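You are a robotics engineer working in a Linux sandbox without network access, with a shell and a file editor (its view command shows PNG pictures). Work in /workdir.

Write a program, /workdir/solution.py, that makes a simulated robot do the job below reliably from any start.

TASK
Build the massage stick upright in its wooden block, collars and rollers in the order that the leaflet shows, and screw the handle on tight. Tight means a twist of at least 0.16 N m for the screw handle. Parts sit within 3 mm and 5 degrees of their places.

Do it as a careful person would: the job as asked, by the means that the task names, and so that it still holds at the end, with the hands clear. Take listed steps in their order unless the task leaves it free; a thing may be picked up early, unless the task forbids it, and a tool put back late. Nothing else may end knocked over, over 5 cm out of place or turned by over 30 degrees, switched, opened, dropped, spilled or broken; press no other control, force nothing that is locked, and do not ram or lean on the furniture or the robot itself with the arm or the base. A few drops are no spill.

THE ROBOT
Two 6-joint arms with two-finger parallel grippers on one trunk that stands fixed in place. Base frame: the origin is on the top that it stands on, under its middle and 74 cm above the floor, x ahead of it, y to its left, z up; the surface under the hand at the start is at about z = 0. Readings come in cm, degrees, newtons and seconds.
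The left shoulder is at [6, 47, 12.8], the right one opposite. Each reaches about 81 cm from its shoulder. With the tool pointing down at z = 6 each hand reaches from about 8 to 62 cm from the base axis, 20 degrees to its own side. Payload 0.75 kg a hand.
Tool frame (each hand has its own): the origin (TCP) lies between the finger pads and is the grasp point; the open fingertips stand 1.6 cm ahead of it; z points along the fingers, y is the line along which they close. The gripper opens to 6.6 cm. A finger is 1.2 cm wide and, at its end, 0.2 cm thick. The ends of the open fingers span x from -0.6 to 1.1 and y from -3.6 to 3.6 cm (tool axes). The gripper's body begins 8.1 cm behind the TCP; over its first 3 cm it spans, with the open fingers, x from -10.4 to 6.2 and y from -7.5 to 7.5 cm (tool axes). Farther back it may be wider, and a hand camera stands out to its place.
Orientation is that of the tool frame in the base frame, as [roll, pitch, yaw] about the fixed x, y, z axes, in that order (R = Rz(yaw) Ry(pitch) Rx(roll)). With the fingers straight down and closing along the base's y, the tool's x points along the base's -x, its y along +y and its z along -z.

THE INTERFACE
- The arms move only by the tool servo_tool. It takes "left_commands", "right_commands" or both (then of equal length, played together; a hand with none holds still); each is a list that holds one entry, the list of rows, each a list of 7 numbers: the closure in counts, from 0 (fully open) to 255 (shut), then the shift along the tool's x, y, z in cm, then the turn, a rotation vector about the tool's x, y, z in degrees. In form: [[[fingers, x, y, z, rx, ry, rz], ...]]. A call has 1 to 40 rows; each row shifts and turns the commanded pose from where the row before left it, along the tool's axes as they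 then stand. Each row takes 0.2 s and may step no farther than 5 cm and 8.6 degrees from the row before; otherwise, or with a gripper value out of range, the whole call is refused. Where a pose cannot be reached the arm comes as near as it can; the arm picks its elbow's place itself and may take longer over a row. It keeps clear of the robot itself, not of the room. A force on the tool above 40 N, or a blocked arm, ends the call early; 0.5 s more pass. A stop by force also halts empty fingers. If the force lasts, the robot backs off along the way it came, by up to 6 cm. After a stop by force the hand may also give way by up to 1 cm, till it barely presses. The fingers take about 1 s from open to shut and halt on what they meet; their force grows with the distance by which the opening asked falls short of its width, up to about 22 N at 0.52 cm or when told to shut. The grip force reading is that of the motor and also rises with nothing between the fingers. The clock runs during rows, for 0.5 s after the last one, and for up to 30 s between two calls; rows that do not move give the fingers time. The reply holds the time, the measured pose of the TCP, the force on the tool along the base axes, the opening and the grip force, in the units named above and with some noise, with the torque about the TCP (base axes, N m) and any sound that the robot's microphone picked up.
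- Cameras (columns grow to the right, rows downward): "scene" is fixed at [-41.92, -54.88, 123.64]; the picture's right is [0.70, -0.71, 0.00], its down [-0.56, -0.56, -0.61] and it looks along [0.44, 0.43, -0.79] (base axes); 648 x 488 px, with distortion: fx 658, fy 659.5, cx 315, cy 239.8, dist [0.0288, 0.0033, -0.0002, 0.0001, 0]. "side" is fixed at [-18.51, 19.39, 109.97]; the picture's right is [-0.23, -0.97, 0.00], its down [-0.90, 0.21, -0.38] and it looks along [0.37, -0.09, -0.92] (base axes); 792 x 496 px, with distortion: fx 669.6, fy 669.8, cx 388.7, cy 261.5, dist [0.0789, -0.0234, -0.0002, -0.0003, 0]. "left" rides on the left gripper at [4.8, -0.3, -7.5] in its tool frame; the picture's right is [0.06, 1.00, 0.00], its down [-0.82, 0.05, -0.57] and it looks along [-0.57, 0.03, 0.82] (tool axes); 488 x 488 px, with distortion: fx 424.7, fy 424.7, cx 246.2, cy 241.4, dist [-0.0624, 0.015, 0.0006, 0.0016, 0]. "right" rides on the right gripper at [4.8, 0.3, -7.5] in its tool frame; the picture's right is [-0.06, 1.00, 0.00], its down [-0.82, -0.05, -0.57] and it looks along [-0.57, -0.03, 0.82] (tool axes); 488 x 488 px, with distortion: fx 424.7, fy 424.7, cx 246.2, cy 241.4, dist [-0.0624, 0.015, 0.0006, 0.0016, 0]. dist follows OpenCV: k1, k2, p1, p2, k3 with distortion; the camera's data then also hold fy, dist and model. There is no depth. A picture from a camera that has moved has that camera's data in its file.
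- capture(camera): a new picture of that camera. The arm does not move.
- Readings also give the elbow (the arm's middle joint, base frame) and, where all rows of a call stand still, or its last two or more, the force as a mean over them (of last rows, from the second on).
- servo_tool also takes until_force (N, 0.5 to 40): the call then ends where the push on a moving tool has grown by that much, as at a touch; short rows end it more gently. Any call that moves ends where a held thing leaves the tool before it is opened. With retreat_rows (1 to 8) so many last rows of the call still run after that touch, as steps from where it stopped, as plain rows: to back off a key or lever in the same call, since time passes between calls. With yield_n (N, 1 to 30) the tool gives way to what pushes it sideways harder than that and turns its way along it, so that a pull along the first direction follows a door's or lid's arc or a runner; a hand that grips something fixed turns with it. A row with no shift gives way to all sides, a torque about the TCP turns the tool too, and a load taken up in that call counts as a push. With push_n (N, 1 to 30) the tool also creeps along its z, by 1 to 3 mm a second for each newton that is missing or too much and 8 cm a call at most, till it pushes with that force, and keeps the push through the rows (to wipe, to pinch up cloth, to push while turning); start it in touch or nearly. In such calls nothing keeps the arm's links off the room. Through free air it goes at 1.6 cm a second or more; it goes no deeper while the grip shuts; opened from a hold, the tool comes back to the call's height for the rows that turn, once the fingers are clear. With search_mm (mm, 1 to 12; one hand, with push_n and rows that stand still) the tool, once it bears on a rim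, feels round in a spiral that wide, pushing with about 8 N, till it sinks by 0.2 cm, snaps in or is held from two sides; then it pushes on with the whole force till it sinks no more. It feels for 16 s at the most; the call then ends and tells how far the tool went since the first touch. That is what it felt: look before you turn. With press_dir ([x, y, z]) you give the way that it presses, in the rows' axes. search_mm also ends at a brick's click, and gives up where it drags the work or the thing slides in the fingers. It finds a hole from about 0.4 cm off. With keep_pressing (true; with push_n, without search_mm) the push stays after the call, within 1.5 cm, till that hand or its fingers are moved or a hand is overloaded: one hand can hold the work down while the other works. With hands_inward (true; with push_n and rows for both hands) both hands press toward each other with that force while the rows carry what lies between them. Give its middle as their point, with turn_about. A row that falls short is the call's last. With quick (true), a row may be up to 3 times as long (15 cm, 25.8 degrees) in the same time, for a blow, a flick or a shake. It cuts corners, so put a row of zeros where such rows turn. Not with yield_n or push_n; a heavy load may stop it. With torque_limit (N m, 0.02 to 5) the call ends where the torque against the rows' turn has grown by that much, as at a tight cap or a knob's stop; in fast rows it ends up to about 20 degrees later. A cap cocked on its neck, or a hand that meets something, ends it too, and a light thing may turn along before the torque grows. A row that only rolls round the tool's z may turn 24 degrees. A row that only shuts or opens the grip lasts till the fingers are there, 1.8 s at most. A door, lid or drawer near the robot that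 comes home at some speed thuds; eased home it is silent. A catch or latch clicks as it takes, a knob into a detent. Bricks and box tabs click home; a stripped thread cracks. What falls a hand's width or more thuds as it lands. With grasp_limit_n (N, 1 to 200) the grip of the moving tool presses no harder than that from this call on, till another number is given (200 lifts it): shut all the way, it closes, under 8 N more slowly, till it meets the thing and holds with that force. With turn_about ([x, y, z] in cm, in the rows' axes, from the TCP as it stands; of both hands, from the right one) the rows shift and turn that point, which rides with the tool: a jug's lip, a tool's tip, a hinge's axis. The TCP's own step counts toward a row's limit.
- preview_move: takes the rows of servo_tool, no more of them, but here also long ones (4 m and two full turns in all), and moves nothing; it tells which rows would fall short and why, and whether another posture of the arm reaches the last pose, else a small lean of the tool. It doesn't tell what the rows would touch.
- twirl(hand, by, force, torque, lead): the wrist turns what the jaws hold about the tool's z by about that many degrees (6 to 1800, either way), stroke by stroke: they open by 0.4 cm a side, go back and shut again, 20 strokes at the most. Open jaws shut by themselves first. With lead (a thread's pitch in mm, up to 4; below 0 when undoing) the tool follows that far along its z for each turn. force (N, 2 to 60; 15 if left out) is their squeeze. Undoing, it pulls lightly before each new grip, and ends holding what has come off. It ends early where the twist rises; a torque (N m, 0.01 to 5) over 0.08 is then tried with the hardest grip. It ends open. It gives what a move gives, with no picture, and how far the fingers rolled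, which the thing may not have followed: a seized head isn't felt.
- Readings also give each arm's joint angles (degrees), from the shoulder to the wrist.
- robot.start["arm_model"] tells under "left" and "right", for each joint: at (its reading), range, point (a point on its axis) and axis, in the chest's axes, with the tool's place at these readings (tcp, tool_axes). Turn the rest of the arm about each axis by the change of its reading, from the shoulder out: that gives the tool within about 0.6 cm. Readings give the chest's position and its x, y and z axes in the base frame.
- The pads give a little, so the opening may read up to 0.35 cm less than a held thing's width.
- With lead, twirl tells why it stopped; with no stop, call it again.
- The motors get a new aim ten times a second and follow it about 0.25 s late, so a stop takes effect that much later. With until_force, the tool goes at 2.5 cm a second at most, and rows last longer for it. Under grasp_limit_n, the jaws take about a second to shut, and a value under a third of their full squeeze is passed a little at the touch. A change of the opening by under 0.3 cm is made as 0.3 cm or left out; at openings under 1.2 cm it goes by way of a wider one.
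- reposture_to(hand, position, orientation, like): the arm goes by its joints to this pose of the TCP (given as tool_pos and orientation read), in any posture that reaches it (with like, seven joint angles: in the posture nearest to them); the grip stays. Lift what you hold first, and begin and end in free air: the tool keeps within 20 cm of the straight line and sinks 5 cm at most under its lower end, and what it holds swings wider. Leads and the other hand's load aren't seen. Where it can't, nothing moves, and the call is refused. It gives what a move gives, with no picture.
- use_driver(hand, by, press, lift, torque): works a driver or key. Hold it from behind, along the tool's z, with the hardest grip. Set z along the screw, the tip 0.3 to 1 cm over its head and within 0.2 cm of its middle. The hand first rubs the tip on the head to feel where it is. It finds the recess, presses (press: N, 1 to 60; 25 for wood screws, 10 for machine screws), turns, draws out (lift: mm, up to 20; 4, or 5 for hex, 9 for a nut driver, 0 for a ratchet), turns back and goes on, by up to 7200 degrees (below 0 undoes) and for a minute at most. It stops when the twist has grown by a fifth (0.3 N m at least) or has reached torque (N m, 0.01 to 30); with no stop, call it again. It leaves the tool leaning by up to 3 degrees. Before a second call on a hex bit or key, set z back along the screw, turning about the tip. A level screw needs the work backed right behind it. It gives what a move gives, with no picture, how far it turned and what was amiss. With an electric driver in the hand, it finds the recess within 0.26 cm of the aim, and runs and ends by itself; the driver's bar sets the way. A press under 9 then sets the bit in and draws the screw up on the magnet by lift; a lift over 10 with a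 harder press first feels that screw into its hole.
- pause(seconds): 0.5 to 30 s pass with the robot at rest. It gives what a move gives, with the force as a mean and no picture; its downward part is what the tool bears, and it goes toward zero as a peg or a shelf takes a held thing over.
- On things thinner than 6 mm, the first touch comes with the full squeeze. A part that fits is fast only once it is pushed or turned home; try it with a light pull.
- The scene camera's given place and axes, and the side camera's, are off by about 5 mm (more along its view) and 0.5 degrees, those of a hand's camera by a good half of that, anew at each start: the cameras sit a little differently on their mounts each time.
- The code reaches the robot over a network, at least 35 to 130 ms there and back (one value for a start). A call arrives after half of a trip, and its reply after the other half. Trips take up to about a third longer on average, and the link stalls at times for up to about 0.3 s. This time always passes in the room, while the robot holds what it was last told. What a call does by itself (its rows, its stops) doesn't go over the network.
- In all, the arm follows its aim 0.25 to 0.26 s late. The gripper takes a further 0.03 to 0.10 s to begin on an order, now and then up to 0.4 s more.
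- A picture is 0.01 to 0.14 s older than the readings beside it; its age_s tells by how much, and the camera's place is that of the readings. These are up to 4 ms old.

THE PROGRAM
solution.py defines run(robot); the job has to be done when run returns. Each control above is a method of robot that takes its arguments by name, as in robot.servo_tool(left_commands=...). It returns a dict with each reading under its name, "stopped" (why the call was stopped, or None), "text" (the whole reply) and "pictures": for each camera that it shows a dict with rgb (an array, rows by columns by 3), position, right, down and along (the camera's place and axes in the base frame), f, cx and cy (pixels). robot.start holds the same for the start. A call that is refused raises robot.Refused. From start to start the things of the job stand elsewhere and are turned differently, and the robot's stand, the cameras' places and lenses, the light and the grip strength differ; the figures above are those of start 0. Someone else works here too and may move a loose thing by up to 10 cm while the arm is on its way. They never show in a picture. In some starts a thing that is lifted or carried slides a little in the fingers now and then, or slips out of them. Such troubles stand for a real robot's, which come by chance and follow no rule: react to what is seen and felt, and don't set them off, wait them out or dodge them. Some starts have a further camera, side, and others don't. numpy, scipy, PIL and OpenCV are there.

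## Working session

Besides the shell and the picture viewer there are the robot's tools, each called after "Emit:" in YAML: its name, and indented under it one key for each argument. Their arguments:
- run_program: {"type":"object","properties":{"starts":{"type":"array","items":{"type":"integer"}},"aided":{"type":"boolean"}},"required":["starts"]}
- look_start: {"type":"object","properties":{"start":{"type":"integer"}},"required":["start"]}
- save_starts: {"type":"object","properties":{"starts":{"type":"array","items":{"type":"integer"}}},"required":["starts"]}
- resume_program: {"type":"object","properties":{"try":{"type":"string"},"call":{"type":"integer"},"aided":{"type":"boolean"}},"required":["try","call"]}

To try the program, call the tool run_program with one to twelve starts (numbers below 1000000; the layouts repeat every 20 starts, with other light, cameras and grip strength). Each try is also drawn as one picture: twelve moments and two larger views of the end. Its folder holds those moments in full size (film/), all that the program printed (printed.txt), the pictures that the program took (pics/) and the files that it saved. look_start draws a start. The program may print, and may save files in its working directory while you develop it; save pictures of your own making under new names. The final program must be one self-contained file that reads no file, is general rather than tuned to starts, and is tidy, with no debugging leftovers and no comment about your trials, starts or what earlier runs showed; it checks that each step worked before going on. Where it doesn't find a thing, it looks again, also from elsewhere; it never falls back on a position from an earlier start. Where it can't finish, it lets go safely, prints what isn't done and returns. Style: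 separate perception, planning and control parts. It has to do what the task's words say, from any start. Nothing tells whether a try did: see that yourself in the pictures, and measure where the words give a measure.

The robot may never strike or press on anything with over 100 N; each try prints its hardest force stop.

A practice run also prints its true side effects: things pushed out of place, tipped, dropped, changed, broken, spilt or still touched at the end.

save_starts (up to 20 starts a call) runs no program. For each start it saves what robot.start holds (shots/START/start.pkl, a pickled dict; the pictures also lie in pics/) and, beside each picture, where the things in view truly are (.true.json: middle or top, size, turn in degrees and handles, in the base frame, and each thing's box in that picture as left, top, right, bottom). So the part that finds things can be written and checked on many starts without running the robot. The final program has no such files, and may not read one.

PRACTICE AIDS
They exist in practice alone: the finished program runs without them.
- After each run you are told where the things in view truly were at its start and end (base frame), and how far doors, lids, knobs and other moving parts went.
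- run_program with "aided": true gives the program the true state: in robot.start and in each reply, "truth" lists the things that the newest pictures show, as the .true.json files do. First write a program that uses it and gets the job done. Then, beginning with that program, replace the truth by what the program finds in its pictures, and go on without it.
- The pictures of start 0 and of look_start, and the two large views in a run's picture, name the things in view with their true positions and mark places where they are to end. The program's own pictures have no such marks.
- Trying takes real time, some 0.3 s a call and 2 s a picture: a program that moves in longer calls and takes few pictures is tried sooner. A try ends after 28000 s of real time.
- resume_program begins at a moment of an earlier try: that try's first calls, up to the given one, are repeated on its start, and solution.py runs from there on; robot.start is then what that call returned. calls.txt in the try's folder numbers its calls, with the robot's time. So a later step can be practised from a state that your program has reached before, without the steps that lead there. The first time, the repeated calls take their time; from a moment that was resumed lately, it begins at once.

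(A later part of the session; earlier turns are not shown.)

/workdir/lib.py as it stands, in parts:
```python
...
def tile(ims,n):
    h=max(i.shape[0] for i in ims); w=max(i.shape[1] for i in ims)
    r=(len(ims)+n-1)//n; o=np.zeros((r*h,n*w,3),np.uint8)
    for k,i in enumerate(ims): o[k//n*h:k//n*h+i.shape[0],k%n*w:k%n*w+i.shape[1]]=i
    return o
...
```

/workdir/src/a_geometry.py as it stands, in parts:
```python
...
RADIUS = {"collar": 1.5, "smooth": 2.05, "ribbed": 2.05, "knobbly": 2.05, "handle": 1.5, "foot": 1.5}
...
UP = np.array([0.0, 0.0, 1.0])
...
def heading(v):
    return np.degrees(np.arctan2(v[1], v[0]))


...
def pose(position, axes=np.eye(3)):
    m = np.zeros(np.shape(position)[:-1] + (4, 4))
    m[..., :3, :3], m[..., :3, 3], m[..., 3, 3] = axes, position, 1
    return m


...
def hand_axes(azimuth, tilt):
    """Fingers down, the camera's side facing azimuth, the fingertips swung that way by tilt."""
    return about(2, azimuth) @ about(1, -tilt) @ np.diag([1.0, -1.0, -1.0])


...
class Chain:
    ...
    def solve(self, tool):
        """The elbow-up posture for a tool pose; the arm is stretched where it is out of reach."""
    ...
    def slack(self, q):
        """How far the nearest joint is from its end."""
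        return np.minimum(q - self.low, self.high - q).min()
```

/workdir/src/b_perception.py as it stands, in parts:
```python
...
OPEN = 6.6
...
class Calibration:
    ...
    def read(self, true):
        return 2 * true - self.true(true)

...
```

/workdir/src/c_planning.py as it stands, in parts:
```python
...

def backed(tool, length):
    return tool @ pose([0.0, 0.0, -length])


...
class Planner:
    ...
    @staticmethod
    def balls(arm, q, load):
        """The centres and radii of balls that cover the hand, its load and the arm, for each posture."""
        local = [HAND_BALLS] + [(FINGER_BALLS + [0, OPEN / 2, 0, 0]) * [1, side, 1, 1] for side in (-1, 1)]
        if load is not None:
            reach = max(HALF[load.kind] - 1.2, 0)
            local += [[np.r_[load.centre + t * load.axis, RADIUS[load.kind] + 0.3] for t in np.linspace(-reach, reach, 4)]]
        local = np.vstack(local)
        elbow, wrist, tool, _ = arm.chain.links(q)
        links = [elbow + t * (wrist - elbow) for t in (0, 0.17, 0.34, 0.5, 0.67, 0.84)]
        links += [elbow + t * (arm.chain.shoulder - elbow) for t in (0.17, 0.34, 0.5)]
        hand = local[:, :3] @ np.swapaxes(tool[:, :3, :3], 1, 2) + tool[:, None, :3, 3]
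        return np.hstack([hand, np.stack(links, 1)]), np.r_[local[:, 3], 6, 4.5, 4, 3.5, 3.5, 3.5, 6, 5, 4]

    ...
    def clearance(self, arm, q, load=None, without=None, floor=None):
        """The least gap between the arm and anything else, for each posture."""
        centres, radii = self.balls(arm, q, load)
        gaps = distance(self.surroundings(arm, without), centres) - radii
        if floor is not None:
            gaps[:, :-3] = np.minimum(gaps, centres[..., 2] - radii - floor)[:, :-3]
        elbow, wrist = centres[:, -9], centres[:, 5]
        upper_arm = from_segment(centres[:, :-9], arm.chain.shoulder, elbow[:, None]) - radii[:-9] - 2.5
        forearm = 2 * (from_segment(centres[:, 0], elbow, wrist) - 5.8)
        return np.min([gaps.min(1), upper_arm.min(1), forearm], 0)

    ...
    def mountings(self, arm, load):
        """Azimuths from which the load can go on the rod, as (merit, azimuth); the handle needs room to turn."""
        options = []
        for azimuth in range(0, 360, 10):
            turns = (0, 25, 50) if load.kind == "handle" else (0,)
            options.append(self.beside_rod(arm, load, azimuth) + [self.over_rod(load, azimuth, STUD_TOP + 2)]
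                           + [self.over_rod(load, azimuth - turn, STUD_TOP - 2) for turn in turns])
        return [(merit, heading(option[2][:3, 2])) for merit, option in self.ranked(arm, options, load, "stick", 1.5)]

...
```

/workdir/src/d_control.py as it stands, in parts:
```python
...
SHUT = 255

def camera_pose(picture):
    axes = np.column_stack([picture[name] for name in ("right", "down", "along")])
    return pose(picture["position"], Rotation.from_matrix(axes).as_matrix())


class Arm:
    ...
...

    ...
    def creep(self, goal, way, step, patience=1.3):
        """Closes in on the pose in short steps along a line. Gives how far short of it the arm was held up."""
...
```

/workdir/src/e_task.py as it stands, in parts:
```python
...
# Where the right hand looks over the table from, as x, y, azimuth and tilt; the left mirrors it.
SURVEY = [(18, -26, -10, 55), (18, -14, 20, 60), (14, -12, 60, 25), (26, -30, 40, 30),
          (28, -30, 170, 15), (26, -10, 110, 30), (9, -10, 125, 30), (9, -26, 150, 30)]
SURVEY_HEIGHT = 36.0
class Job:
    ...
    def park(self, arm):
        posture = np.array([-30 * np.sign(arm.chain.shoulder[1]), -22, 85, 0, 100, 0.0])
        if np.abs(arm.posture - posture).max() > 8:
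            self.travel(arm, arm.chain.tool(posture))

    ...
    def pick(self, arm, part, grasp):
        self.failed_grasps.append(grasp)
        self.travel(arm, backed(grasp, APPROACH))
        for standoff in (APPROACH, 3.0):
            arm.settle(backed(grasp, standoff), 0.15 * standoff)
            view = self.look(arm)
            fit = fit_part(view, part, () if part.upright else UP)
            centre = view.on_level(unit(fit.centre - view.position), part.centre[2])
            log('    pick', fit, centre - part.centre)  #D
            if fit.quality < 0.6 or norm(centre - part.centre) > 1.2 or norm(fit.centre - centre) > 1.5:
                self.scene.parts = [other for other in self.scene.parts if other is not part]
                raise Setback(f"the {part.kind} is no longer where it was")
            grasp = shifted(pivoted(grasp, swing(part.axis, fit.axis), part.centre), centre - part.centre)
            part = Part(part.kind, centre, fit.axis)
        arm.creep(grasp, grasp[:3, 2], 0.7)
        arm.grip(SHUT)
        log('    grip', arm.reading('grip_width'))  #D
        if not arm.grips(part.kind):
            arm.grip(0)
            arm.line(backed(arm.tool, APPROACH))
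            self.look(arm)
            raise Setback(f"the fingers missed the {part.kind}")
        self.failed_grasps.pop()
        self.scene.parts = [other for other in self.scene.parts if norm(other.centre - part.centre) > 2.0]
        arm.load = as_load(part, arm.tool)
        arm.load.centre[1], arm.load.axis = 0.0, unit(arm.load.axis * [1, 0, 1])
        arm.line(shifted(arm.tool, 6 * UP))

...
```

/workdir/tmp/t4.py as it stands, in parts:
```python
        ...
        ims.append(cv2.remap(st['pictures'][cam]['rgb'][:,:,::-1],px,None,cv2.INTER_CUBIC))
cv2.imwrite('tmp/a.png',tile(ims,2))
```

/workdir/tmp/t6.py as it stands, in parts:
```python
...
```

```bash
        """After a setback, opens a hand that has lost its load."""
        for arm in self.arms:
            if arm.load and not arm.grips(arm.load.kind):
                arm.load = None
                arm.grip(0)

    def persist(self, step, tries):
        for attempt in range(tries):
            try:
                return step(attempt)
            except Setback as setback:
                log('SETBACK', setback)  #D
                if attempt == tries - 1:
                    raise
                self.recover()

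    def build(self):
        for arm in self.arms:
            arm.rise(SURVEY_HEIGHT)
        self.persist(self.survey, 3)
        self.persist(self.read_order, 4)
        for kind in self.order:
            log('RING', kind)  #D
            self.persist(lambda attempt: self.thread(kind, attempt), 6)
        self.persist(self.seat_handle, 4)


def run(robot):
    job = Job(robot)
    try:
        job.build()
    except Setback as setback:
        print("Not done:", setback)
E
python3 - <<'E'
s=open('/workdir/src/b_perception.py').read()
s=s.replace('''    def own_misfit(self):''','''    def set_tips(self, rays):
        """Places the camera on its mount by the directions in which it sees the fingertips."""
        def misfit(errors):
            self.errors = errors
            return self.own_misfit()

        self.tip_rays = rays
        self.errors = least_squares(misfit, 0 * self.errors).x

    def own_misfit(self):''')
a=s.index('def laid_down'); b=s.index('def has_bore'); s=s[:a]+s[b:]
s=s.replace('''def find_fingertips''','''def find_stud_by_collar(views, guess, stack_top):
    """The rod's tip, from the white collar that lies round it on the full stack."""
    drop = (STUD_TOP - stack_top + HALF["collar"]) * UP
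    places = []
    for view in views:
        spots = guess - drop + grid(*[np.arange(-2, 2.1, 0.25)] * 2, [0])
        brightness = sample(view.tint[..., 2] * view.clear, view.project(spots[:, None] + lathe([(0.5, 1.15)], 12)))
        fit = fit_part(view, Part("collar", spots[np.argmax(brightness.mean(1))], UP), reach=0.4, colour="white")
        log('    collar', fit, truth_error(fit))  #D
        if fit.quality > 0.6 and abs(fit.centre[2] + drop[2] - STUD_TOP) < 1.0:
            places.append(fit.centre + drop)
    return np.mean(places, 0) if places else None


def lies_on_stack(view, place):
    """Whether a view from the side shows the ring at that place of the rod."""
    fit = fit_part(view, place, reach=0.9, colour="white" if place.kind == "collar" else None)
    sight = fit.centre - view.position
    centre = view.position + sight * norm((place.centre - view.position) * FLAT) / norm(sight * FLAT)
    face = share([view], COLOUR[place.kind], centre + lathe([(HALF[place.kind], RADIUS[place.kind] - 0.45)], 16))
    log('    on stack', fit.quality, centre - place.centre, face.mean() * 1.3)  #D
    return abs(centre[2] - place.centre[2]) < 0.7 and face.mean() > 0.5


def find_fingertips''')
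open('/workdir/src/b_perception.py','w').write(s)
s=open('/workdir/src/d_control.py').read()
s=s.replace('''    def line(self, goal, step=2.0):''','''    def rise(self, height):
        """Leans back till the hand is that high."""
        goal = self.posture
        while self.chain.tool(goal)[2, 3] < height and goal[1] > -45:
            goal = goal - [0, 1, 0.3 * np.sign(goal[2] - 50), 0, 0.5 * np.sign(goal[4] - 100), 0]
        self.sweep([self.posture, goal])

    def line(self, goal, step=2.0):''')
open('/workdir/src/d_control.py','w').write(s)
E
cat > src/z_dev.py <<'E'


import pickle as _pickle, time as _time, os as _os
np.set_printoptions(suppress=True, linewidth=200, precision=2, legacy='1.25')
_S = {'n': 0, 'truth': {}, 'views': [], 'robot': None, 'out': '.'}
def log(*a):
    print(f"[{_S['n']}]", *[f"{x.kind}{x.centre}{x.axis}q{x.quality:.2f}" if isinstance(x, Part) else round(float(x), 2) if isinstance(x, (float, np.floating)) else x for x in a], flush=True)
def truth_of(name):
    return [(t.get('centre'), t.get('yaw'), t.get('tilt')) for t in _S['truth'] if name in t['name']]
def truth_error(part):
    ts = truth_of(part.kind)
    if not ts: return ''
    t = min(ts, key=lambda t: norm(part.centre - t[0])); return f"err{part.centre - t[0]} tilt {t[2]}"
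def check_scene(scene):
    for p in scene.parts: log('  part', p)
    log('  foot', scene.foot, heading(scene.plate[:3, 0]))
def _flush():
    for n, v in _S['views']:
        im = v.rgb[:, :, ::-1].copy(); im[v.clear == 0] //= 2; im[v.clear == 0, 0] += 30
        for e, m in v.dbg:
            for pts, c in ((m, (0, 255, 0)), (e, (0, 0, 255))):
                for p in np.round(pts).astype(int):
                    if 0 <= p[0] < im.shape[1] and 0 <= p[1] < im.shape[0]: im[p[1], p[0]] = c
        if v.dbg or not _os.path.exists(f"{_S['out']}/v{n}.png"): cv2.imwrite(f"{_S['out']}/v{n}.png", im)
    _S['views'] = []
def seen_view(v):
    if len(_S['views']) > 20: _flush()
    _S['views'].append((_S['ids'].get(id(v.rgb), 0), v))
class _Rec:
    def __init__(s, robot):
        s.r = robot; s.start = robot.start; s.Refused = robot.Refused; s.f = open('rec.pkl', 'wb') if _S['out'] == '.' else None; _S['ids'] = {}
        if s.f: _pickle.dump(s.start, s.f)
    def __getattr__(s, name):
        def call(**kw):
            o = getattr(s.r, name)(**kw); _S['n'] += 1
            if s.f: _pickle.dump((name, kw, o), s.f); s.f.flush()
            if o.get('truth'): _S['truth'] = o['truth']
            for p in (o.get('pictures') or {}).values(): _S['ids'][id(p['rgb'])] = _S['n']
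            t = o.get('text', '')
            if o.get('stopped'): log('STOPPED', o['stopped'])
            for line in t.split('\n'):
                if 'heard' in line or 'short by' in line or 'as near as' in line: log('TEXT', line[:230])
            return o
        return call
_run = run
def run(robot):
    t = _time.time(); c = _time.process_time()
    try: _run(_Rec(robot))
    finally: _flush(); log('END real', _time.time() - t, 'cpu', _time.process_time() - c)
E
cat > build.sh <<'E'
#!/bin/sh
cd /workdir
if [ "$1" = final ]; then cat src/[a-e]_*.py | grep -v '#D$' > solution.py; else cat src/[a-e]_*.py src/z_dev.py > solution.py; fi
E
chmod +x build.sh; ./build.sh
cat > tmp/t6.py <<'E'
import sys,time; sys.path.insert(0,'.')
from lib import load as ld
exec(open('solution.py').read())
class FR:
    def __init__(s,st): s.start=st
    def capture(s,camera): return s.start
def put(arm,q):
    t=arm.chain.tool(q); arm.reply=dict(arm.reply); arm.reply[arm.side+'_tool_pos']=t[:3,3]; arm.reply[arm.side+'_orientation']=Rotation.from_matrix(t[:3,:3]).as_euler('xyz',True)
Arm.play=lambda s,p,**k: put(s,p[-1])
def setup(s):
    st,T=ld(s); j=Job(FR(st)); sc=j.scene
    y=[2.5,5,5,0,7.5,10,10,10,10,10,0,10,0,10,0,0,10,5,10,7.5][s]
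    sc.foot=Part('foot',np.array([13.5,y,7.4]),UP); sc.plate=pose([13.5,y,0]); sc.stud=np.array([13.5,y,28.])
    for t in T:
        if t['name']=='leaflet': c=np.array(t['centre'])+9.65*towards(t['yaw']-90); sc.leaflet=np.array([c[0],c[1],t['yaw']+270])
        for k in RINGS+('handle',):
            if k in t['name']: sc.parts.append(Part(k,np.array(t['centre']),towards(t['yaw']) if k=='handle' else UP))
    return j
if __name__=='__main__':
  j=setup(0); a=j.arms[1]
  for x,y,az,ti in SURVEY:
    q=a.chain.solve(pose([x,y,36.],hand_axes(az,ti))); print(q.round(),j.planner.clearance(a,q[None],floor=28))
  log=lambda *a:None
  for s in range(20):
    j=setup(s); t0=time.time(); out=[]
    for a in j.arms: a.rise(36)
    for a in j.arms: j.park(a)
    for k in RINGS+('handle',):
        F=j.planner.fetchings(k)
        for p in j.scene.parts:
            if p.kind==k:
                f=[f for f in F if f[2] is p]
                out.append(f"{k[0]}{f[0][1].side[0]}{f[0][0]:.1f}" if f else f"{k[0]} NONE {p.centre} {[[round(m,1) for m,g in j.planner.grasps(a,p,False)[:1]] for a in j.arms]}")
    if F:
        _,a,p,g=F[0]; l=as_load(p,g); az=j.planner.mountings(a,l)[0][1]; j.scene.parts=[]; h=j.planner.holds(j.planner.other(a))
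        out.append(f"az {az:.0f} {np.round(j.planner.stroke(a,l,az))} hold {len(h)} {j.planner.other(a).chain.solve(h[0][1]).round() if h else ''}")
    print(s,' '.join(out),round(time.time()-t0,1))
E
python3 tmp/t6.py
```

```text
[100. -10.  92. -56. 111. -86.] [4.36]
[  99.   -5.   89.  -59.   83. -100.] [3.09]
[  82.   -0.   69.   -9.   88. -159.] [6.85]
[  41.  -21.   88.   -0.   84. -179.] [6.92]
[ 31.   8.  58.  12. 125.  47.] [6.71]
[ 50.  16.  53.  26.  95. 126.] [6.92]
[ 73.   3.  67.  23.  90. 132.] [6.92]
[ 54. -15.  84.  32. 112.  96.] [6.92]
0 cr7.1 cl7.1 sr7.0 sr6.0 rl7.1 rr7.1 kl7.2 kr7.2 h NONE [ 13.9 -35.9   1.7] [[], [1.6]] 1.9
1 cl7.0 cl7.2 sr6.7 sl7.2 rl6.9 rr6.9 kl7.1 kr7.1 hr6.0 h NONE [13.5  5.  14.6] [[], []] az 140 [156.  92.] hold 28 [-57.  46.  80. -55.  90. 132.] 1.9
2 cr7.0 cl6.1 sr6.2 sl7.1 rl7.0 rr7.1 kl7.1 kr7.1 hr6.7 az 140 [156.  92.] hold 24 [-57.  46.  80. -55.  90. 132.] 1.9
3 cr7.1 cl7.2 sr6.5 sl6.4 rl7.1 rl6.4 kr6.3 kr7.2 h NONE [21.6 -9.5  1.7] [[2.3], [3.1]] h NONE [13.5  0.  14.6] [[], []] 1.9
4 cr7.1 cl7.1 sr4.9 sl7.2 rl6.8 rr7.0 kl6.7 kr6.3 hr6.2 az 140 [152.  92.] hold 24 [-53.  35. 101. -65.  75. 134.] 1.7
5 cr7.0 cl7.2 sr6.9 sl6.5 rl7.1 rr6.4 kl7.1 kr6.5 h NONE [ 11.2 -33.3   1.7] [[], [1.4]] 1.9
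6 cr5.8 cl5.9 sl6.2 sl7.1 rl6.6 rr7.1 kl6.5 kr6.8 h NONE [10.9 -9.7  1.7] [[2.2], [3.1]] 1.7
7 cr6.8 cl6.5 sr6.8 sl7.0 rl6.2 rr7.0 kl6.5 kr7.0 h NONE [28.8 -1.1  1.7] [[4.9], [4.8]] 1.7
8 cl6.8 cl6.6 sl7.1 sl6.3 rl6.7 rr6.8 kl6.4 kr6.8 hl4.5 h NONE [13.5 10.  14.6] [[], []] az -10 [  6. -70.] hold 18 [  65.   52.   68.   71.   64. -112.] 2.0
9 cl6.4 cl6.4 sr7.0 sl6.6 rl7.2 rl6.2 kl6.5 kr6.9 h NONE [ 24.3 -29.    1.7] [[], [4.9]] h NONE [13.5 10.  14.6] [[], []] 1.9
10 cr6.8 cl7.0 sl6.5 sl7.2 rl6.9 rl7.0 kl7.1 kr7.1 hr6.8 h NONE [13.5  0.  14.6] [[], []] az 150 [174.  90.] hold 18 [-59.  43.  85. -67.  74. 125.] 1.9
11 cr6.3 cl7.2 sr6.4 sl7.0 rl7.1 rr6.8 kl7.2 kr7.0 h NONE [12.4 -8.7  1.7] [[], [4.8]] 1.8
12 cr7.1 cl6.8 sr7.2 sl6.9 rl7.1 rr7.0 kl7.2 kr7.1 hr6.8 az 150 [174.  90.] hold 21 [-60.  53.  66. -56.  92. 125.] 1.9
13 cr6.9 cl7.1 sr7.0 sl7.2 rl7.1 rr6.9 kl6.9 kr6.9 hl5.3 az -10 [  6. -70.] hold 18 [  65.   52.   68.   71.   64. -112.] 2.0
14 cr7.1 cl7.2 sr6.5 sl6.9 rl7.2 rr7.0 kl7.0 kr6.5 hr6.4 az 150 [174.  90.] hold 23 [-57.  53.  75. -70.  90. 131.] 1.9
15 cl7.1 cr6.0 sr7.2 sl7.0 rl6.1 rr6.4 kl7.2 kr7.1 hr5.8 az 150 [174.  90.] hold 19 [-60.  53.  67. -56.  92. 125.] 1.9
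16 cr6.9 cl7.2 sr7.1 sl7.1 rl6.1 rl7.0 kl7.0 kr7.0 hl6.3 h NONE [13.5 10.  14.6] [[], []] az -10 [  6. -70.] hold 18 [  65.   52.   68.   71.   64. -112.] 1.9
17 cl6.6 cl7.0 sr7.1 sl6.6 rl5.9 rr6.7 kl6.7 kr6.9 hr2.9 az 140 [160.  92.] hold 26 [-57.  46.  80. -55.  90. 132.] 2.0
18 cr7.0 cl6.3 sl6.4 sl6.6 rl7.2 rr6.9 kl7.2 kl6.1 h NONE [ 33.6 -19.2   1.7] [[], [4.9]] 1.9
19 cr7.1 cl6.8 sr6.8 sl7.0 rl7.0 rr5.9 kl7.2 kr7.0 hr5.1 az 140 [152.  92.] hold 31 [-52.  45.  93. -67.  91. 140.] 1.8
```

```bash
cd /workdir && sed -i "s/if k in t\['name'\]: sc.parts/if k in t['name'] and 'rod' not in t['name']: sc.parts/" tmp/t6.py && cat > tmp/t7.py <<'E'
exec(open('tmp/t6.py').read().split("if __name__")[0])
log=lambda *a:None
for s in (0,3,5,6,7,9,11,18,8,17):
    j=setup(s)
    for a in j.arms: a.rise(36)
    for a in j.arms: j.park(a)
    p=[p for p in j.scene.parts if p.kind=='handle'][0]; print(s,p.centre,heading(p.axis).round())
    for a in j.arms:
        for side,tilt in ((0,-30),(0,-15),(180,30)):
            t=pose(p.centre-p.axis+.55*UP,hand_axes(heading(p.axis)+side,tilt)); q=np.array([a.chain.solve(backed(t,d)) for d in (0,9)])
            print('   ',a.side,tilt,q.round().tolist(),j.planner.clearance(a,q,without=p),a.chain.slack(q).round())
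E
python3 tmp/t7.py
```

```text
0 [ 13.9 -35.9   1.7] 169.0
    left -30 [[-91.0, 85.0, 0.0, 29.0, 89.0, -79.0], [-94.0, 80.0, 0.0, 30.0, 95.0, -79.0]] [0.26 1.26] -12.0
    left -15 [[-87.0, 84.0, 0.0, 15.0, 92.0, -75.0], [-89.0, 78.0, 0.0, 15.0, 99.0, -75.0]] [0.96 2.17] -12.0
    left 30 [[-91.0, 85.0, 0.0, 29.0, 89.0, 101.0], [-94.0, 80.0, 0.0, 30.0, 95.0, 101.0]] [-0.15  1.26] -12.0
    right -30 [[94.0, -12.0, 152.0, -37.0, 54.0, 131.0], [111.0, -23.0, 140.0, -25.0, 81.0, 130.0]] [-0.81  0.36] 14.0
    right -15 [[72.0, -18.0, 151.0, -20.0, 47.0, 97.0], [83.0, -32.0, 139.0, -15.0, 75.0, 98.0]] [0.06 1.6 ] 16.0
    right 30 [[94.0, -12.0, 152.0, -37.0, 54.0, -49.0], [111.0, -23.0, 140.0, -25.0, 81.0, -50.0]] [-1.27  0.33] 14.0
3 [21.6 -9.5  1.7] -151.0
    left -30 [[-83.0, 84.0, 0.0, 29.0, 106.0, -106.0], [-87.0, 77.0, 0.0, 30.0, 114.0, -106.0]] [-1.79  0.58] -12.0
    left -15 [[-78.0, 77.0, 10.0, 14.0, 98.0, -106.0], [-81.0, 74.0, 0.0, 15.0, 111.0, -105.0]] [-1.42 -3.35] -12.0
    left 30 [[-83.0, 84.0, 0.0, 29.0, 106.0, 74.0], [-87.0, 77.0, 0.0, 30.0, 114.0, 74.0]] [-1.79  0.58] -12.0
    right -30 [[77.0, 25.0, 110.0, -44.0, 32.0, 83.0], [83.0, 10.0, 111.0, -34.0, 46.0, 76.0]] [0.68 5.04] 26.0
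    right -15 [[71.0, 27.0, 101.0, -15.0, 42.0, 53.0], [74.0, 16.0, 98.0, -13.0, 56.0, 51.0]] [0.54 3.56] 36.0
    right 30 [[77.0, 25.0, 110.0, -44.0, 32.0, -97.0], [83.0, 10.0, 111.0, -34.0, 46.0, -104.0]] [1.17 5.29] 26.0
5 [ 11.2 -33.3   1.7] 2.0
    left -30 [[-80.0, 85.0, 0.0, -30.0, 98.0, 95.0], [-77.0, 80.0, 0.0, -30.0, 104.0, 95.0]] [-3.14 -2.68] -12.0
    left -15 [[-83.0, 84.0, 0.0, -15.0, 97.0, 93.0], [-82.0, 78.0, 0.0, -15.0, 103.0, 93.0]] [-1.7  -2.02] -12.0
    left 30 [[-80.0, 85.0, 0.0, -30.0, 98.0, -85.0], [-77.0, 80.0, 0.0, -30.0, 104.0, -85.0]] [-3.14 -2.68] -12.0
    right -30 [[45.0, 3.0, 139.0, 22.0, 62.0, -152.0], [37.0, -4.0, 126.0, 17.0, 83.0, -151.0]] [0.09 6.75] 23.0
    right -15 [[56.0, -8.0, 144.0, 15.0, 54.0, -136.0], [50.0, -18.0, 131.0, 11.0, 78.0, -135.0]] [0.2  5.25] 23.0
    right 30 [[45.0, 3.0, 139.0, 22.0, 62.0, 28.0], [37.0, -4.0, 126.0, 17.0, 83.0, 29.0]] [0.38 6.2 ] 27.0
6 [10.9 -9.7  1.7] -2.0
    left -30 [[-76.0, 71.0, 26.0, -29.0, 92.0, 107.0], [-72.0, 76.0, 0.0, -30.0, 112.0, 100.0]] [-3.05 -0.45] -12.0
    left -15 [[-81.0, 65.0, 32.0, -15.0, 85.0, 103.0], [-79.0, 73.0, 0.0, -16.0, 110.0, 98.0]] [-3.41 -3.68] -12.0
    left 30 [[-76.0, 71.0, 26.0, -29.0, 92.0, -73.0], [-72.0, 76.0, 0.0, -30.0, 112.0, -80.0]] [-3.05 -0.45] -12.0
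    right -30 [[69.0, 32.0, 97.0, 32.0, 65.0, -126.0], [63.0, 27.0, 88.0, 28.0, 80.0, -123.0]] [0.7  6.46] 46.0
    right -15 [[76.0, 28.0, 99.0, 18.0, 57.0, -112.0], [73.0, 21.0, 91.0, 15.0, 73.0, -110.0]] [0.75 7.08] 51.0
    right 30 [[69.0, 32.0, 97.0, 32.0, 65.0, 54.0], [63.0, 27.0, 88.0, 28.0, 80.0, 57.0]] [0.89 6.58] 46.0
7 [28.8 -1.1  1.7] -76.0
    left -30 [[-66.0, 84.0, 0.0, 6.0, 126.0, -168.0], [-67.0, 78.0, 0.0, 6.0, 132.0, -168.0]] [-6.55 -7.82] -12.0
    left -15 [[-65.0, 65.0, 34.0, 3.0, 96.0, -170.0], [-66.0, 74.0, 0.0, 3.0, 121.0, -169.0]] [ 3.49 -5.18] -12.0
    left 30 [[-66.0, 84.0, 0.0, 6.0, 126.0, 12.0], [-67.0, 78.0, 0.0, 6.0, 132.0, 12.0]] [2.65 2.39] -12.0
    right -30 [[56.0, 40.0, 83.0, 35.0, 41.0, -71.0], [52.0, 28.0, 86.0, 31.0, 51.0, -69.0]] [5.79 6.51] 35.0
    right -15 [[60.0, 44.0, 72.0, 13.0, 53.0, -50.0], [58.0, 35.0, 70.0, 12.0, 65.0, -50.0]] [5.63 6.08] 37.0
    right 30 [[56.0, 40.0, 83.0, 35.0, 41.0, 109.0], [52.0, 28.0, 86.0, 31.0, 51.0, 111.0]] [5.79 6.51] 35.0
9 [ 24.3 -29.    1.7] 6.0
    left -30 [[-70.0, 85.0, 0.0, -30.0, 101.0, 100.0], [-67.0, 80.0, 0.0, -30.0, 107.0, 100.0]] [0.35 2.3 ] -12.0
    left -15 [[-73.0, 84.0, 0.0, -15.0, 99.0, 99.0], [-72.0, 78.0, 0.0, -15.0, 105.0, 99.0]] [-1.53 -0.34] -12.0
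    left 30 [[-70.0, 85.0, 0.0, -30.0, 101.0, -80.0], [-67.0, 80.0, 0.0, -30.0, 107.0, -80.0]] [0.19 2.3 ] -12.0
    right -30 [[35.0, 23.0, 112.0, 15.0, 72.0, -159.0], [31.0, 21.0, 98.0, 12.0, 89.0, -158.0]] [4.55 6.63] 16.0
    right -15 [[39.0, 14.0, 120.0, 10.0, 59.0, -153.0], [37.0, 7.0, 108.0, 8.0, 78.0, -152.0]] [4.63 7.97] 22.0
    right 30 [[35.0, 23.0, 112.0, 15.0, 72.0, 21.0], [31.0, 21.0, 98.0, 12.0, 89.0, 22.0]] [4.57 7.13] 37.0
11 [12.4 -8.7  1.7] -95.0
    left -30 [[-85.0, 84.0, 0.0, 6.0, 125.0, -168.0], [-86.0, 78.0, 0.0, 6.0, 131.0, -168.0]] [-6.39 -7.67] -12.0
    left -15 [[-84.0, 82.0, 0.0, 3.0, 113.0, -168.0], [-85.0, 74.0, 0.0, 3.0, 120.0, -168.0]] [-2.25 -4.88] -12.0
    left 30 [[-85.0, 84.0, 0.0, 6.0, 125.0, 12.0], [-86.0, 78.0, 0.0, 6.0, 131.0, 12.0]] [-0.77 -0.16] -12.0
    right -30 [[79.0, 19.0, 119.0, 14.0, 13.0, -18.0], [78.0, 0.0, 122.0, 7.0, 28.0, -13.0]] [3.99 7.64] 7.0
    right -15 [[80.0, 23.0, 108.0, 2.0, 35.0, -7.0], [80.0, 10.0, 105.0, 2.0, 50.0, -6.0]] [3.77 7.88] 29.0
    right 30 [[79.0, 19.0, 119.0, 14.0, 13.0, 162.0], [78.0, 0.0, 122.0, 7.0, 28.0, 167.0]] [3.8 8.1] 7.0
18 [ 33.6 -19.2   1.7] -176.0
    left -30 [[-74.0, 84.0, 0.0, 29.0, 89.0, -77.0], [-78.0, 78.0, 0.0, 30.0, 96.0, -77.0]] [-2.05 -2.83] -12.0
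    left -15 [[-71.0, 83.0, 0.0, 14.0, 93.0, -73.0], [-72.0, 76.0, 0.0, 15.0, 100.0, -73.0]] [ 0.09 -0.53] -12.0
    left 30 [[-74.0, 84.0, 0.0, 29.0, 89.0, 103.0], [-78.0, 78.0, 0.0, 30.0, 96.0, 103.0]] [-2.05 -2.83] -12.0
    right -30 [[56.0, 23.0, 113.0, -46.0, 33.0, 88.0], [62.0, 9.0, 113.0, -35.0, 47.0, 80.0]] [5.81 7.92] 27.0
    right -15 [[50.0, 25.0, 104.0, -16.0, 41.0, 57.0], [52.0, 14.0, 101.0, -13.0, 56.0, 55.0]] [6.72 7.68] 35.0
    right 30 [[56.0, 23.0, 113.0, -46.0, 33.0, -92.0], [62.0, 9.0, 113.0, -35.0, 47.0, -100.0]] [5.81 7.92] 27.0
8 [ 14.7 -17.1   1.7] 129.0
    left -30 [[-87.0, 65.0, 36.0, 21.0, 55.0, -44.0], [-90.0, 52.0, 47.0, 21.0, 59.0, -46.0]] [0.53 3.36] 16.0
    left -15 [[-84.0, 82.0, 0.0, 8.0, 86.0, -33.0], [-86.0, 74.0, 0.0, 8.0, 94.0, -33.0]] [-1.1  -0.12] -12.0
    left 30 [[-87.0, 65.0, 36.0, 21.0, 55.0, 136.0], [-90.0, 52.0, 47.0, 21.0, 59.0, 134.0]] [0.53 1.86] 16.0
    right -30 [[85.0, 29.0, 103.0, -21.0, 72.0, 147.0], [90.0, 26.0, 90.0, -18.0, 89.0, 145.0]] [3.15 6.42] 28.0
    right -15 [[80.0, 21.0, 110.0, -13.0, 59.0, 138.0], [82.0, 15.0, 99.0, -11.0, 77.0, 137.0]] [4.06 7.58] 37.0
    right 30 [[85.0, 29.0, 103.0, -21.0, 72.0, -33.0], [90.0, 26.0, 90.0, -18.0, 89.0, -35.0]] [2.57 1.86] 37.0
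17 [ 29.2 -21.    1.7] 38.0
    left -30 [[-64.0, 84.0, 0.0, -29.0, 89.0, 77.0], [-60.0, 78.0, 0.0, -30.0, 96.0, 77.0]] [1.01 4.52] -12.0
    left -15 [[-68.0, 83.0, 0.0, -14.0, 93.0, 73.0], [-66.0, 76.0, 0.0, -15.0, 100.0, 73.0]] [-0.08  4.22] -12.0
    left 30 [[-64.0, 84.0, 0.0, -29.0, 89.0, -103.0], [-60.0, 78.0, 0.0, -30.0, 96.0, -103.0]] [1.13 4.97] -12.0
    right -30 [[46.0, 39.0, 86.0, 4.0, 85.0, -173.0], [45.0, 40.0, 68.0, 4.0, 102.0, -173.0]] [5.87 1.22] 2.0
    right -15 [[47.0, 29.0, 98.0, 3.0, 68.0, -172.0], [47.0, 25.0, 85.0, 2.0, 85.0, -172.0]] [6.45 6.75] 3.0
    right 30 [[46.0, 39.0, 86.0, 4.0, 85.0, 7.0], [45.0, 40.0, 68.0, 4.0, 102.0, 7.0]] [5.87 5.81] 24.0
```

```bash
cd /workdir && cat > ed.py <<'E'
import glob
def rep(old,new,count=1):
    hits=[f for f in sorted(glob.glob('/workdir/src/[a-ez]_*.py')) if old in open(f).read()]
    n=sum(open(f).read().count(old) for f in hits)
    assert n==count or (count==0 and n), (n,old[:80])
    for f in hits:
        s=open(f).read(); open(f,'w').write(s.replace(old,new))
def between(a,b,new):
    hits=[f for f in sorted(glob.glob('/workdir/src/[a-ez]_*.py')) if a in open(f).read()]
    assert len(hits)==1,(hits,a)
    s=open(hits[0]).read(); i=s.index(a); j=s.index(b,i+1) if b else len(s); open(hits[0],'w').write(s[:i]+new+s[j:])
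E
python3 - <<'E'
from ed import *
rep("(26, -30, 40, 30),\n          (28, -30, 170, 15)","(26, -30, 5, 30),\n          (26, -30, 170, 10)")
rep("def balls(arm, q, load):","def balls(arm, q, load, width=OPEN):")
rep("FINGER_BALLS + [0, OPEN / 2, 0, 0]","FINGER_BALLS + [0, width / 2, 0, 0]")
rep("""        centres, radii = self.balls(arm, q, load)
""","""        part = without if isinstance(without, Part) else load
        centres, radii = self.balls(arm, q, load, opening(part.kind) if part else OPEN)
""")
rep('''def backed(tool, length):''','''def opening(kind):
    return 2 * RADIUS[kind] + 2.0


def backed(tool, length):''')
rep("""        for azimuth in range(0, 360, 10):
            turns = (0, 25, 50) if""","""        for azimuth in heading(self.scene.stud - arm.chain.shoulder) + np.arange(-90, 91, 5):
            turns = (0, 20, 40) if""")
rep("""        arm.creep(grasp, grasp[:3, 2], 0.7)
""","""        arm.closure = closure_for(opening(part.kind))
        arm.creep(grasp, grasp[:3, 2], 0.7)
""")
rep('''def camera_pose(picture):''','''def closure_for(width):
    return round(SHUT * (1 - width / OPEN))


def camera_pose(picture):''')
E
./build.sh; python3 tmp/t6.py | cut -c1-8,50-
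```

```text
[100. -1
[  99.  
[  82.  
[  58.  
[ 35.   
[ 50.  1
[ 73.   
[ 54. -1
0 cr7.1  h NONE [ 13.9 -35.9   1.7] [[], [3.1]] 2.4
1 cl7.0  hr6.1 az 137 [157.  89.] hold 28 [-57.  46.  80. -55.  90. 132.] 2.4
2 cr7.0  hr6.8 az 137 [157.  89.] hold 24 [-57.  46.  80. -55.  90. 132.] 2.4
3 cr7.1  hr5.5 az 151 [171.  91.] hold 20 [-60.  53.  66. -56.  92. 125.] 2.3
4 cr7.1  hr6.8 az 132 [152.  92.] hold 24 [-53.  35. 101. -65.  75. 134.] 2.2
5 cr7.0  hr4.5 az 128 [144.  92.] hold 32 [-54.  40.  91. -52.  89. 138.] 2.4
6 cr5.8  hr5.1 az 128 [144.  92.] hold 25 [-109.   38.  108.   74.   83. -146.] 2.1
7 cr6.8  hr6.4 az 128 [144.  92.] hold 32 [-54.  40.  91. -52.  89. 138.] 2.1
8 cl6.9  hr6.1 az 128 [144.  92.] hold 29 [-54.  40.  91. -52.  89. 138.] 2.5
9 cl6.7  hr5.6 az 127 [143.  91.] hold 32 [-54.  40.  91. -52.  89. 138.] 2.3
10 cr7.01 hr6.8 az 151 [171.  91.] hold 18 [-59.  43.  85. -67.  74. 125.] 2.3
11 cr6.49 hr5.1 az 127 [143.  91.] hold 32 [-52.  36.  99. -58.  82. 137.] 2.2
12 cr7.11 hr6.8 az 151 [171.  91.] hold 21 [-60.  53.  66. -56.  92. 125.] 2.5
13 cr6.99 hr5.4 az 127 [143.  91.] hold 36 [-50.  43.  98. -65.  91. 143.] 2.5
14 cr7.15 hr6.5 az 151 [171.  91.] hold 23 [-57.  53.  75. -70.  90. 131.] 2.5
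15 cl7.21 hr5.8 az 151 [171.  91.] hold 19 [-60.  53.  67. -56.  92. 125.] 2.5
16 cr6.90 hl6.6 az -9 [  3. -69.] hold 18 [  65.   52.   68.   71.   64. -112.] 2.4
17 cl6.88 hr3.3 az 137 [157.  93.] hold 26 [-57.  46.  80. -55.  90. 132.] 2.5
18 cr7.02 hr6.4 az 128 [144.  92.] hold 25 [-109.   38.  108.   74.   83. -146.] 2.4
19 cr7.10 hr6.0 az 132 [152.  92.] hold 31 [-52.  45.  93. -67.  91. 140.] 2.3
```

Emit:
run_program:
  starts: [3]
  aided: true

```text
start 3: the program ran to its end; ended at 102 s after 58 calls; force stops 0; side effects: none; picture: runs/013_start3/film.png
truly, at the start (base frame, cm): end collar middle [34.3, -25.6, 0.5], turned -76.0 degrees; knobbly roller middle [27.2, 9.1, 1.2], turned -162.0 degrees; smooth roller middle [11.5, -12.4, 1.2], turned 176.0 degrees; ribbed roller middle [10.3, 32.7, 1.2], turned 167.0 degrees; ribbed roller middle [18.9, 12.5, 1.2], turned -125.0 degrees; smooth roller middle [1.7, 10.1, 1.2], turned -14.0 degrees; knobbly roller middle [9.4, -24.5, 1.2], turned -17.0 degrees; end collar middle [27.4, 32.5, 0.5], turned -109.0 degrees; screw handle middle [21.6, -9.5, 1.7], turned -151.0 degrees; leaflet middle [46.3, 14.1, 13.3], turned -101.0 degrees; handled rod middle [13.5, 0.0, 14.6], turned -90.0 degrees
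truly, at the end (base frame, cm): end collar middle [34.3, -25.6, 0.5], turned -76.0 degrees; knobbly roller middle [27.2, 9.1, 1.2], turned -162.0 degrees; smooth roller middle [11.5, -12.4, 1.2], turned 176.0 degrees; ribbed roller middle [10.3, 32.7, 1.2], turned 167.0 degrees; ribbed roller middle [18.9, 12.5, 1.2], turned -125.0 degrees; smooth roller middle [1.7, 10.1, 1.2], turned -14.0 degrees; knobbly roller middle [9.4, -24.5, 1.2], turned -17.0 degrees; end collar middle [27.4, 32.5, 0.5], turned -109.0 degrees; screw handle middle [21.6, -9.5, 1.7], turned -151.0 degrees; handled rod middle [13.5, 0.0, 14.6], turned -90.0 degrees; wooden block middle [13.5, 0.0, 2.3], turned -90.0 degrees; leaflet middle [46.3, 14.1, 13.3], turned -101.0 degrees
 1.]q1.00
[38]   part collar[26.56 32.8   0.5 ][0. 0. 1.]q1.00
[38]   part ribbed[ 9.54 32.97  1.2 ][0. 0. 1.]q1.00
[38]   part smooth[ 0.84 10.41  1.2 ][0. 0. 1.]q0.81
[38]   part knobbly[26.61  9.59  1.2 ][0. 0. 1.]q0.73
[38]   part handle[21.16 -9.18  1.65][-0.87 -0.49 -0.  ]q0.88
[38]   part smooth[ 10.97 -12.1    1.2 ][0. 0. 1.]q0.75
[38]   part collar[ 33.98 -25.09   0.5 ][0. 0. 1.]q1.00
[38]   part knobbly[  9.   -24.29   1.2 ][0. 0. 1.]q1.00
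[38]   foot foot[12.86  0.27  7.4 ][0. 0. 1.]q1.00 0.0
[39]     travel right [ 24.29 -36.44  35.68] [ 30. -22.  85.   0. 100.  -0.] miss [ 0.15 -0.24  0.25]
[40]     travel left [19.88 34.98 34.53] [-41. -32.  94.  -0.  93.   3.] miss [-0.19 -0.15 -0.14]
[41] panel 2 0.6 0.38 0.27
[41] panel 3 0.46 0.46 0.46
[41] panel 4 0.28 0.42 0.41
[42]     travel left [19.68 28.63 32.53] [-65. -25.  95.  13.  89. -29.] miss [ 0.25  0.03 -0.17]
[43] panel 2 0.61 0.38 0.27
[43] panel 3 0.46 0.46 0.46
[43] panel 4 0.28 0.26 0.24
[43] SETBACK the leaflet could not be read
[44]     travel left [24.28 36.44 35.68] [-30. -22.  85.  -0. 100.   0.] miss [ 0.29 -0.04  0.38]
[45]     travel right [16.16 -1.2  34.59] [ 86.  29.  35. -21. 101.  46.] miss [0.24 0.15 0.54]
[46] panel 2 0.59 0.37 0.27
[46] panel 3 0.08 0.07 0.07
[47]     travel right [20.05  5.58 42.9 ] [  96.   35.   39.  -76.   80. -112.] miss [-0.07  0.06 -0.04]
[48] panel 2 0.6 0.36 0.25
[48] panel 3 0.19 0.18 0.17
[48] SETBACK the leaflet could not be read
[49]     travel right [ 24.29 -36.44  35.68] [ 30. -22.  85.   0. 100.  -0.] miss [-0.76 -0.12 -0.26]
[50]     travel left [22.51 32.73 32.53] [-41. -28.  97.  -0.  87.   3.] miss [-0.42  0.17 -0.16]
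[51] panel 2 0.6 0.38 0.27
[51] panel 3 0.45 0.45 0.45
[51] panel 4 0.27 0.41 0.4
[52]     travel left [23.8  38.94 34.53] [ -7. -28.  93. -17.  97.  42.] miss [-0.1  -0.01  0.53]
[53] panel 2 0.61 0.39 0.28
[53] panel 3 0.47 0.47 0.47
[53] panel 4 0.28 0.42 0.41
[53] SETBACK the leaflet could not be read
[54]     travel left [24.28 36.44 35.68] [-30. -22.  85.  -0. 100.   0.] miss [ 0.22 -0.07 -0.25]
[55]     travel right [19.17  0.51 32.59] [ 82.  32.  34. -20.  97.  44.] miss [0.2  0.4  0.05]
[56] panel 2 0.59 0.36 0.25
[56] panel 3 0.22 0.2 0.19
[57]     travel right [16.76 -1.48 35.26] [ 100.   14.   93. -101.   73.  -74.] miss [-0.07 -0.27 -0.07]
[58] panel 2 0.59 0.37 0.26
[58] panel 3 0.19 0.18 0.18
[58] SETBACK the leaflet could not be read
Not done: the leaflet could not be read
[58] END real 77.09 cpu 12.12
```

```bash
cd /workdir && cat > sv.py <<'E'
import sys,glob
from lib import *
ims=[]; d=None
for k in sys.argv[2:]:
    if ':' in k: r,k=k.split(':'); d=(glob.glob(f'runs/{r}') or glob.glob(f'runs/{r}_*') or ['tmp/replay'])[0]
    im=cv2.imread(f'{d}/v{k}.png'); im=(255*(im/255.)**.8).astype(np.uint8); cv2.putText(im,k,(5,20),0,.7,(0,255,255),2); ims.append(im)
n=int(sys.argv[1]); o=tile(ims,n)
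if n>3: o=cv2.resize(o,None,fx=3/n,fy=3/n,interpolation=cv2.INTER_AREA)
cv2.imwrite('tmp/a.png',o)
E
head -30 runs/013_start3/printed.txt; python3 sv.py 5 013:7 9 11 13 15 17 19 21 24 26 28 30 32 34 36 38 41 43 46 48
```

```text
[5]     travel right [ 24.29 -36.44  35.68] [ 30. -22.  85.   0. 100.  -0.] miss [ 0.04  0.02 -0.43]
[6]     travel left [18. 26. 36.] [-100.  -10.   92.   56.  111.   86.] miss [ 0.11  0.11 -0.32]
[8]     travel left [18. 14. 36.] [-99.  -5.  89.  59.  83. 100.] miss [ 0.25 -0.18  0.6 ]
[10]     travel left [14. 12. 36.] [-82.  -0.  69.   9.  88. 159.] miss [-0.05  0.22 -0.12]
[12]     travel left [26. 30. 36.] [-58. -17.  85.  24.  93. 132.] miss [-0.27  0.32  0.06]
[14]     travel left [26. 30. 36.] [-35.   2.  63.  -8. 121. -49.] miss [ 0.08 -0.43 -0.03]
[16]     travel left [26. 10. 36.] [ -50.   16.   53.  -26.   95. -126.] miss [-0.2  -0.12  0.22]
[18]     travel left [ 9. 10. 36.] [ -73.    3.   67.  -23.   90. -132.] miss [-0.09  0.48  0.32]
[20]     travel left [ 9. 26. 36.] [-54. -15.  84. -32. 112. -96.] miss [-0.1  -0.19 -0.41]
[22]     travel left [24.28 36.44 35.68] [-30. -22.  85.  -0. 100.   0.] miss [ 0.23 -0.04  0.43]
[23]     travel right [ 18. -26.  36.] [100. -10.  92. -56. 111. -86.] miss [0.46 0.09 0.05]
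[25]     travel right [ 18. -14.  36.] [  99.   -5.   89.  -59.   83. -100.] miss [-0.25  0.15  0.27]
[27]     travel right [ 14. -12.  36.] [  82.   -0.   69.   -9.   88. -159.] miss [-0.   -0.12  0.08]
[29]     travel right [ 26. -30.  36.] [  58.  -17.   85.  -24.   93. -132.] miss [ 0.29 -0.19  0.05]
[31]     travel right [ 26. -30.  36.] [ 35.   2.  63.   8. 121.  49.] miss [-0.28  0.35  0.12]
[33]     travel right [ 26. -10.  36.] [ 50.  16.  53.  26.  95. 126.] miss [-0.27 -0.07  0.43]
[35]     travel right [  9. -10.  36.] [ 73.   3.  67.  23.  90. 132.] miss [-0.14 -0.53  0.03]
[37]     travel right [  9. -26.  36.] [ 54. -15.  84.  32. 112.  96.] miss [ 0.18  0.36 -0.31]
[38] calib 41 size [3.03 0.79 1.53 0.58] xy med/90 [0.03 0.06] range% 0.59
[38]     [ 0.03  0.27  0.4   0.51  1.39  2.18 -0.   -0.03 -0.01 -0.12 -0.41  0.    0.34  0.29 -0.09 -0.35  0.13  0.07]
[38]     [ 0.41  0.52 -0.12  0.57  0.45  3.27  0.    0.01  0.01  0.37  0.4  -0.   -0.08 -0.36  0.    0.15 -0.13  0.14]
[38] foot 0.96 [13.4 -0.2  7.4] [0.0, 0.0, 0.88, 0.0, 0.0, 0.75, 0.84, 0.0, 0.0, 0.73, 0.76, 0.0, 0.0, 0.67, 0.79, 0.0]
[38] leaflet [ 35.95  16.1  169.5 ] 0.73
[38]   part ribbed[18.1 12.8  1.2][0. 0. 1.]q1.00
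[38]   part collar[26.56 32.8   0.5 ][0. 0. 1.]q1.00
[38]   part ribbed[ 9.54 32.97  1.2 ][0. 0. 1.]q1.00
[38]   part smooth[ 0.84 10.41  1.2 ][0. 0. 1.]q0.81
[38]   part knobbly[26.61  9.59  1.2 ][0. 0. 1.]q0.73
[38]   part handle[21.16 -9.18  1.65][-0.87 -0.49 -0.  ]q0.88
[38]   part smooth[ 10.97 -12.1    1.2 ][0. 0. 1.]q0.75
```

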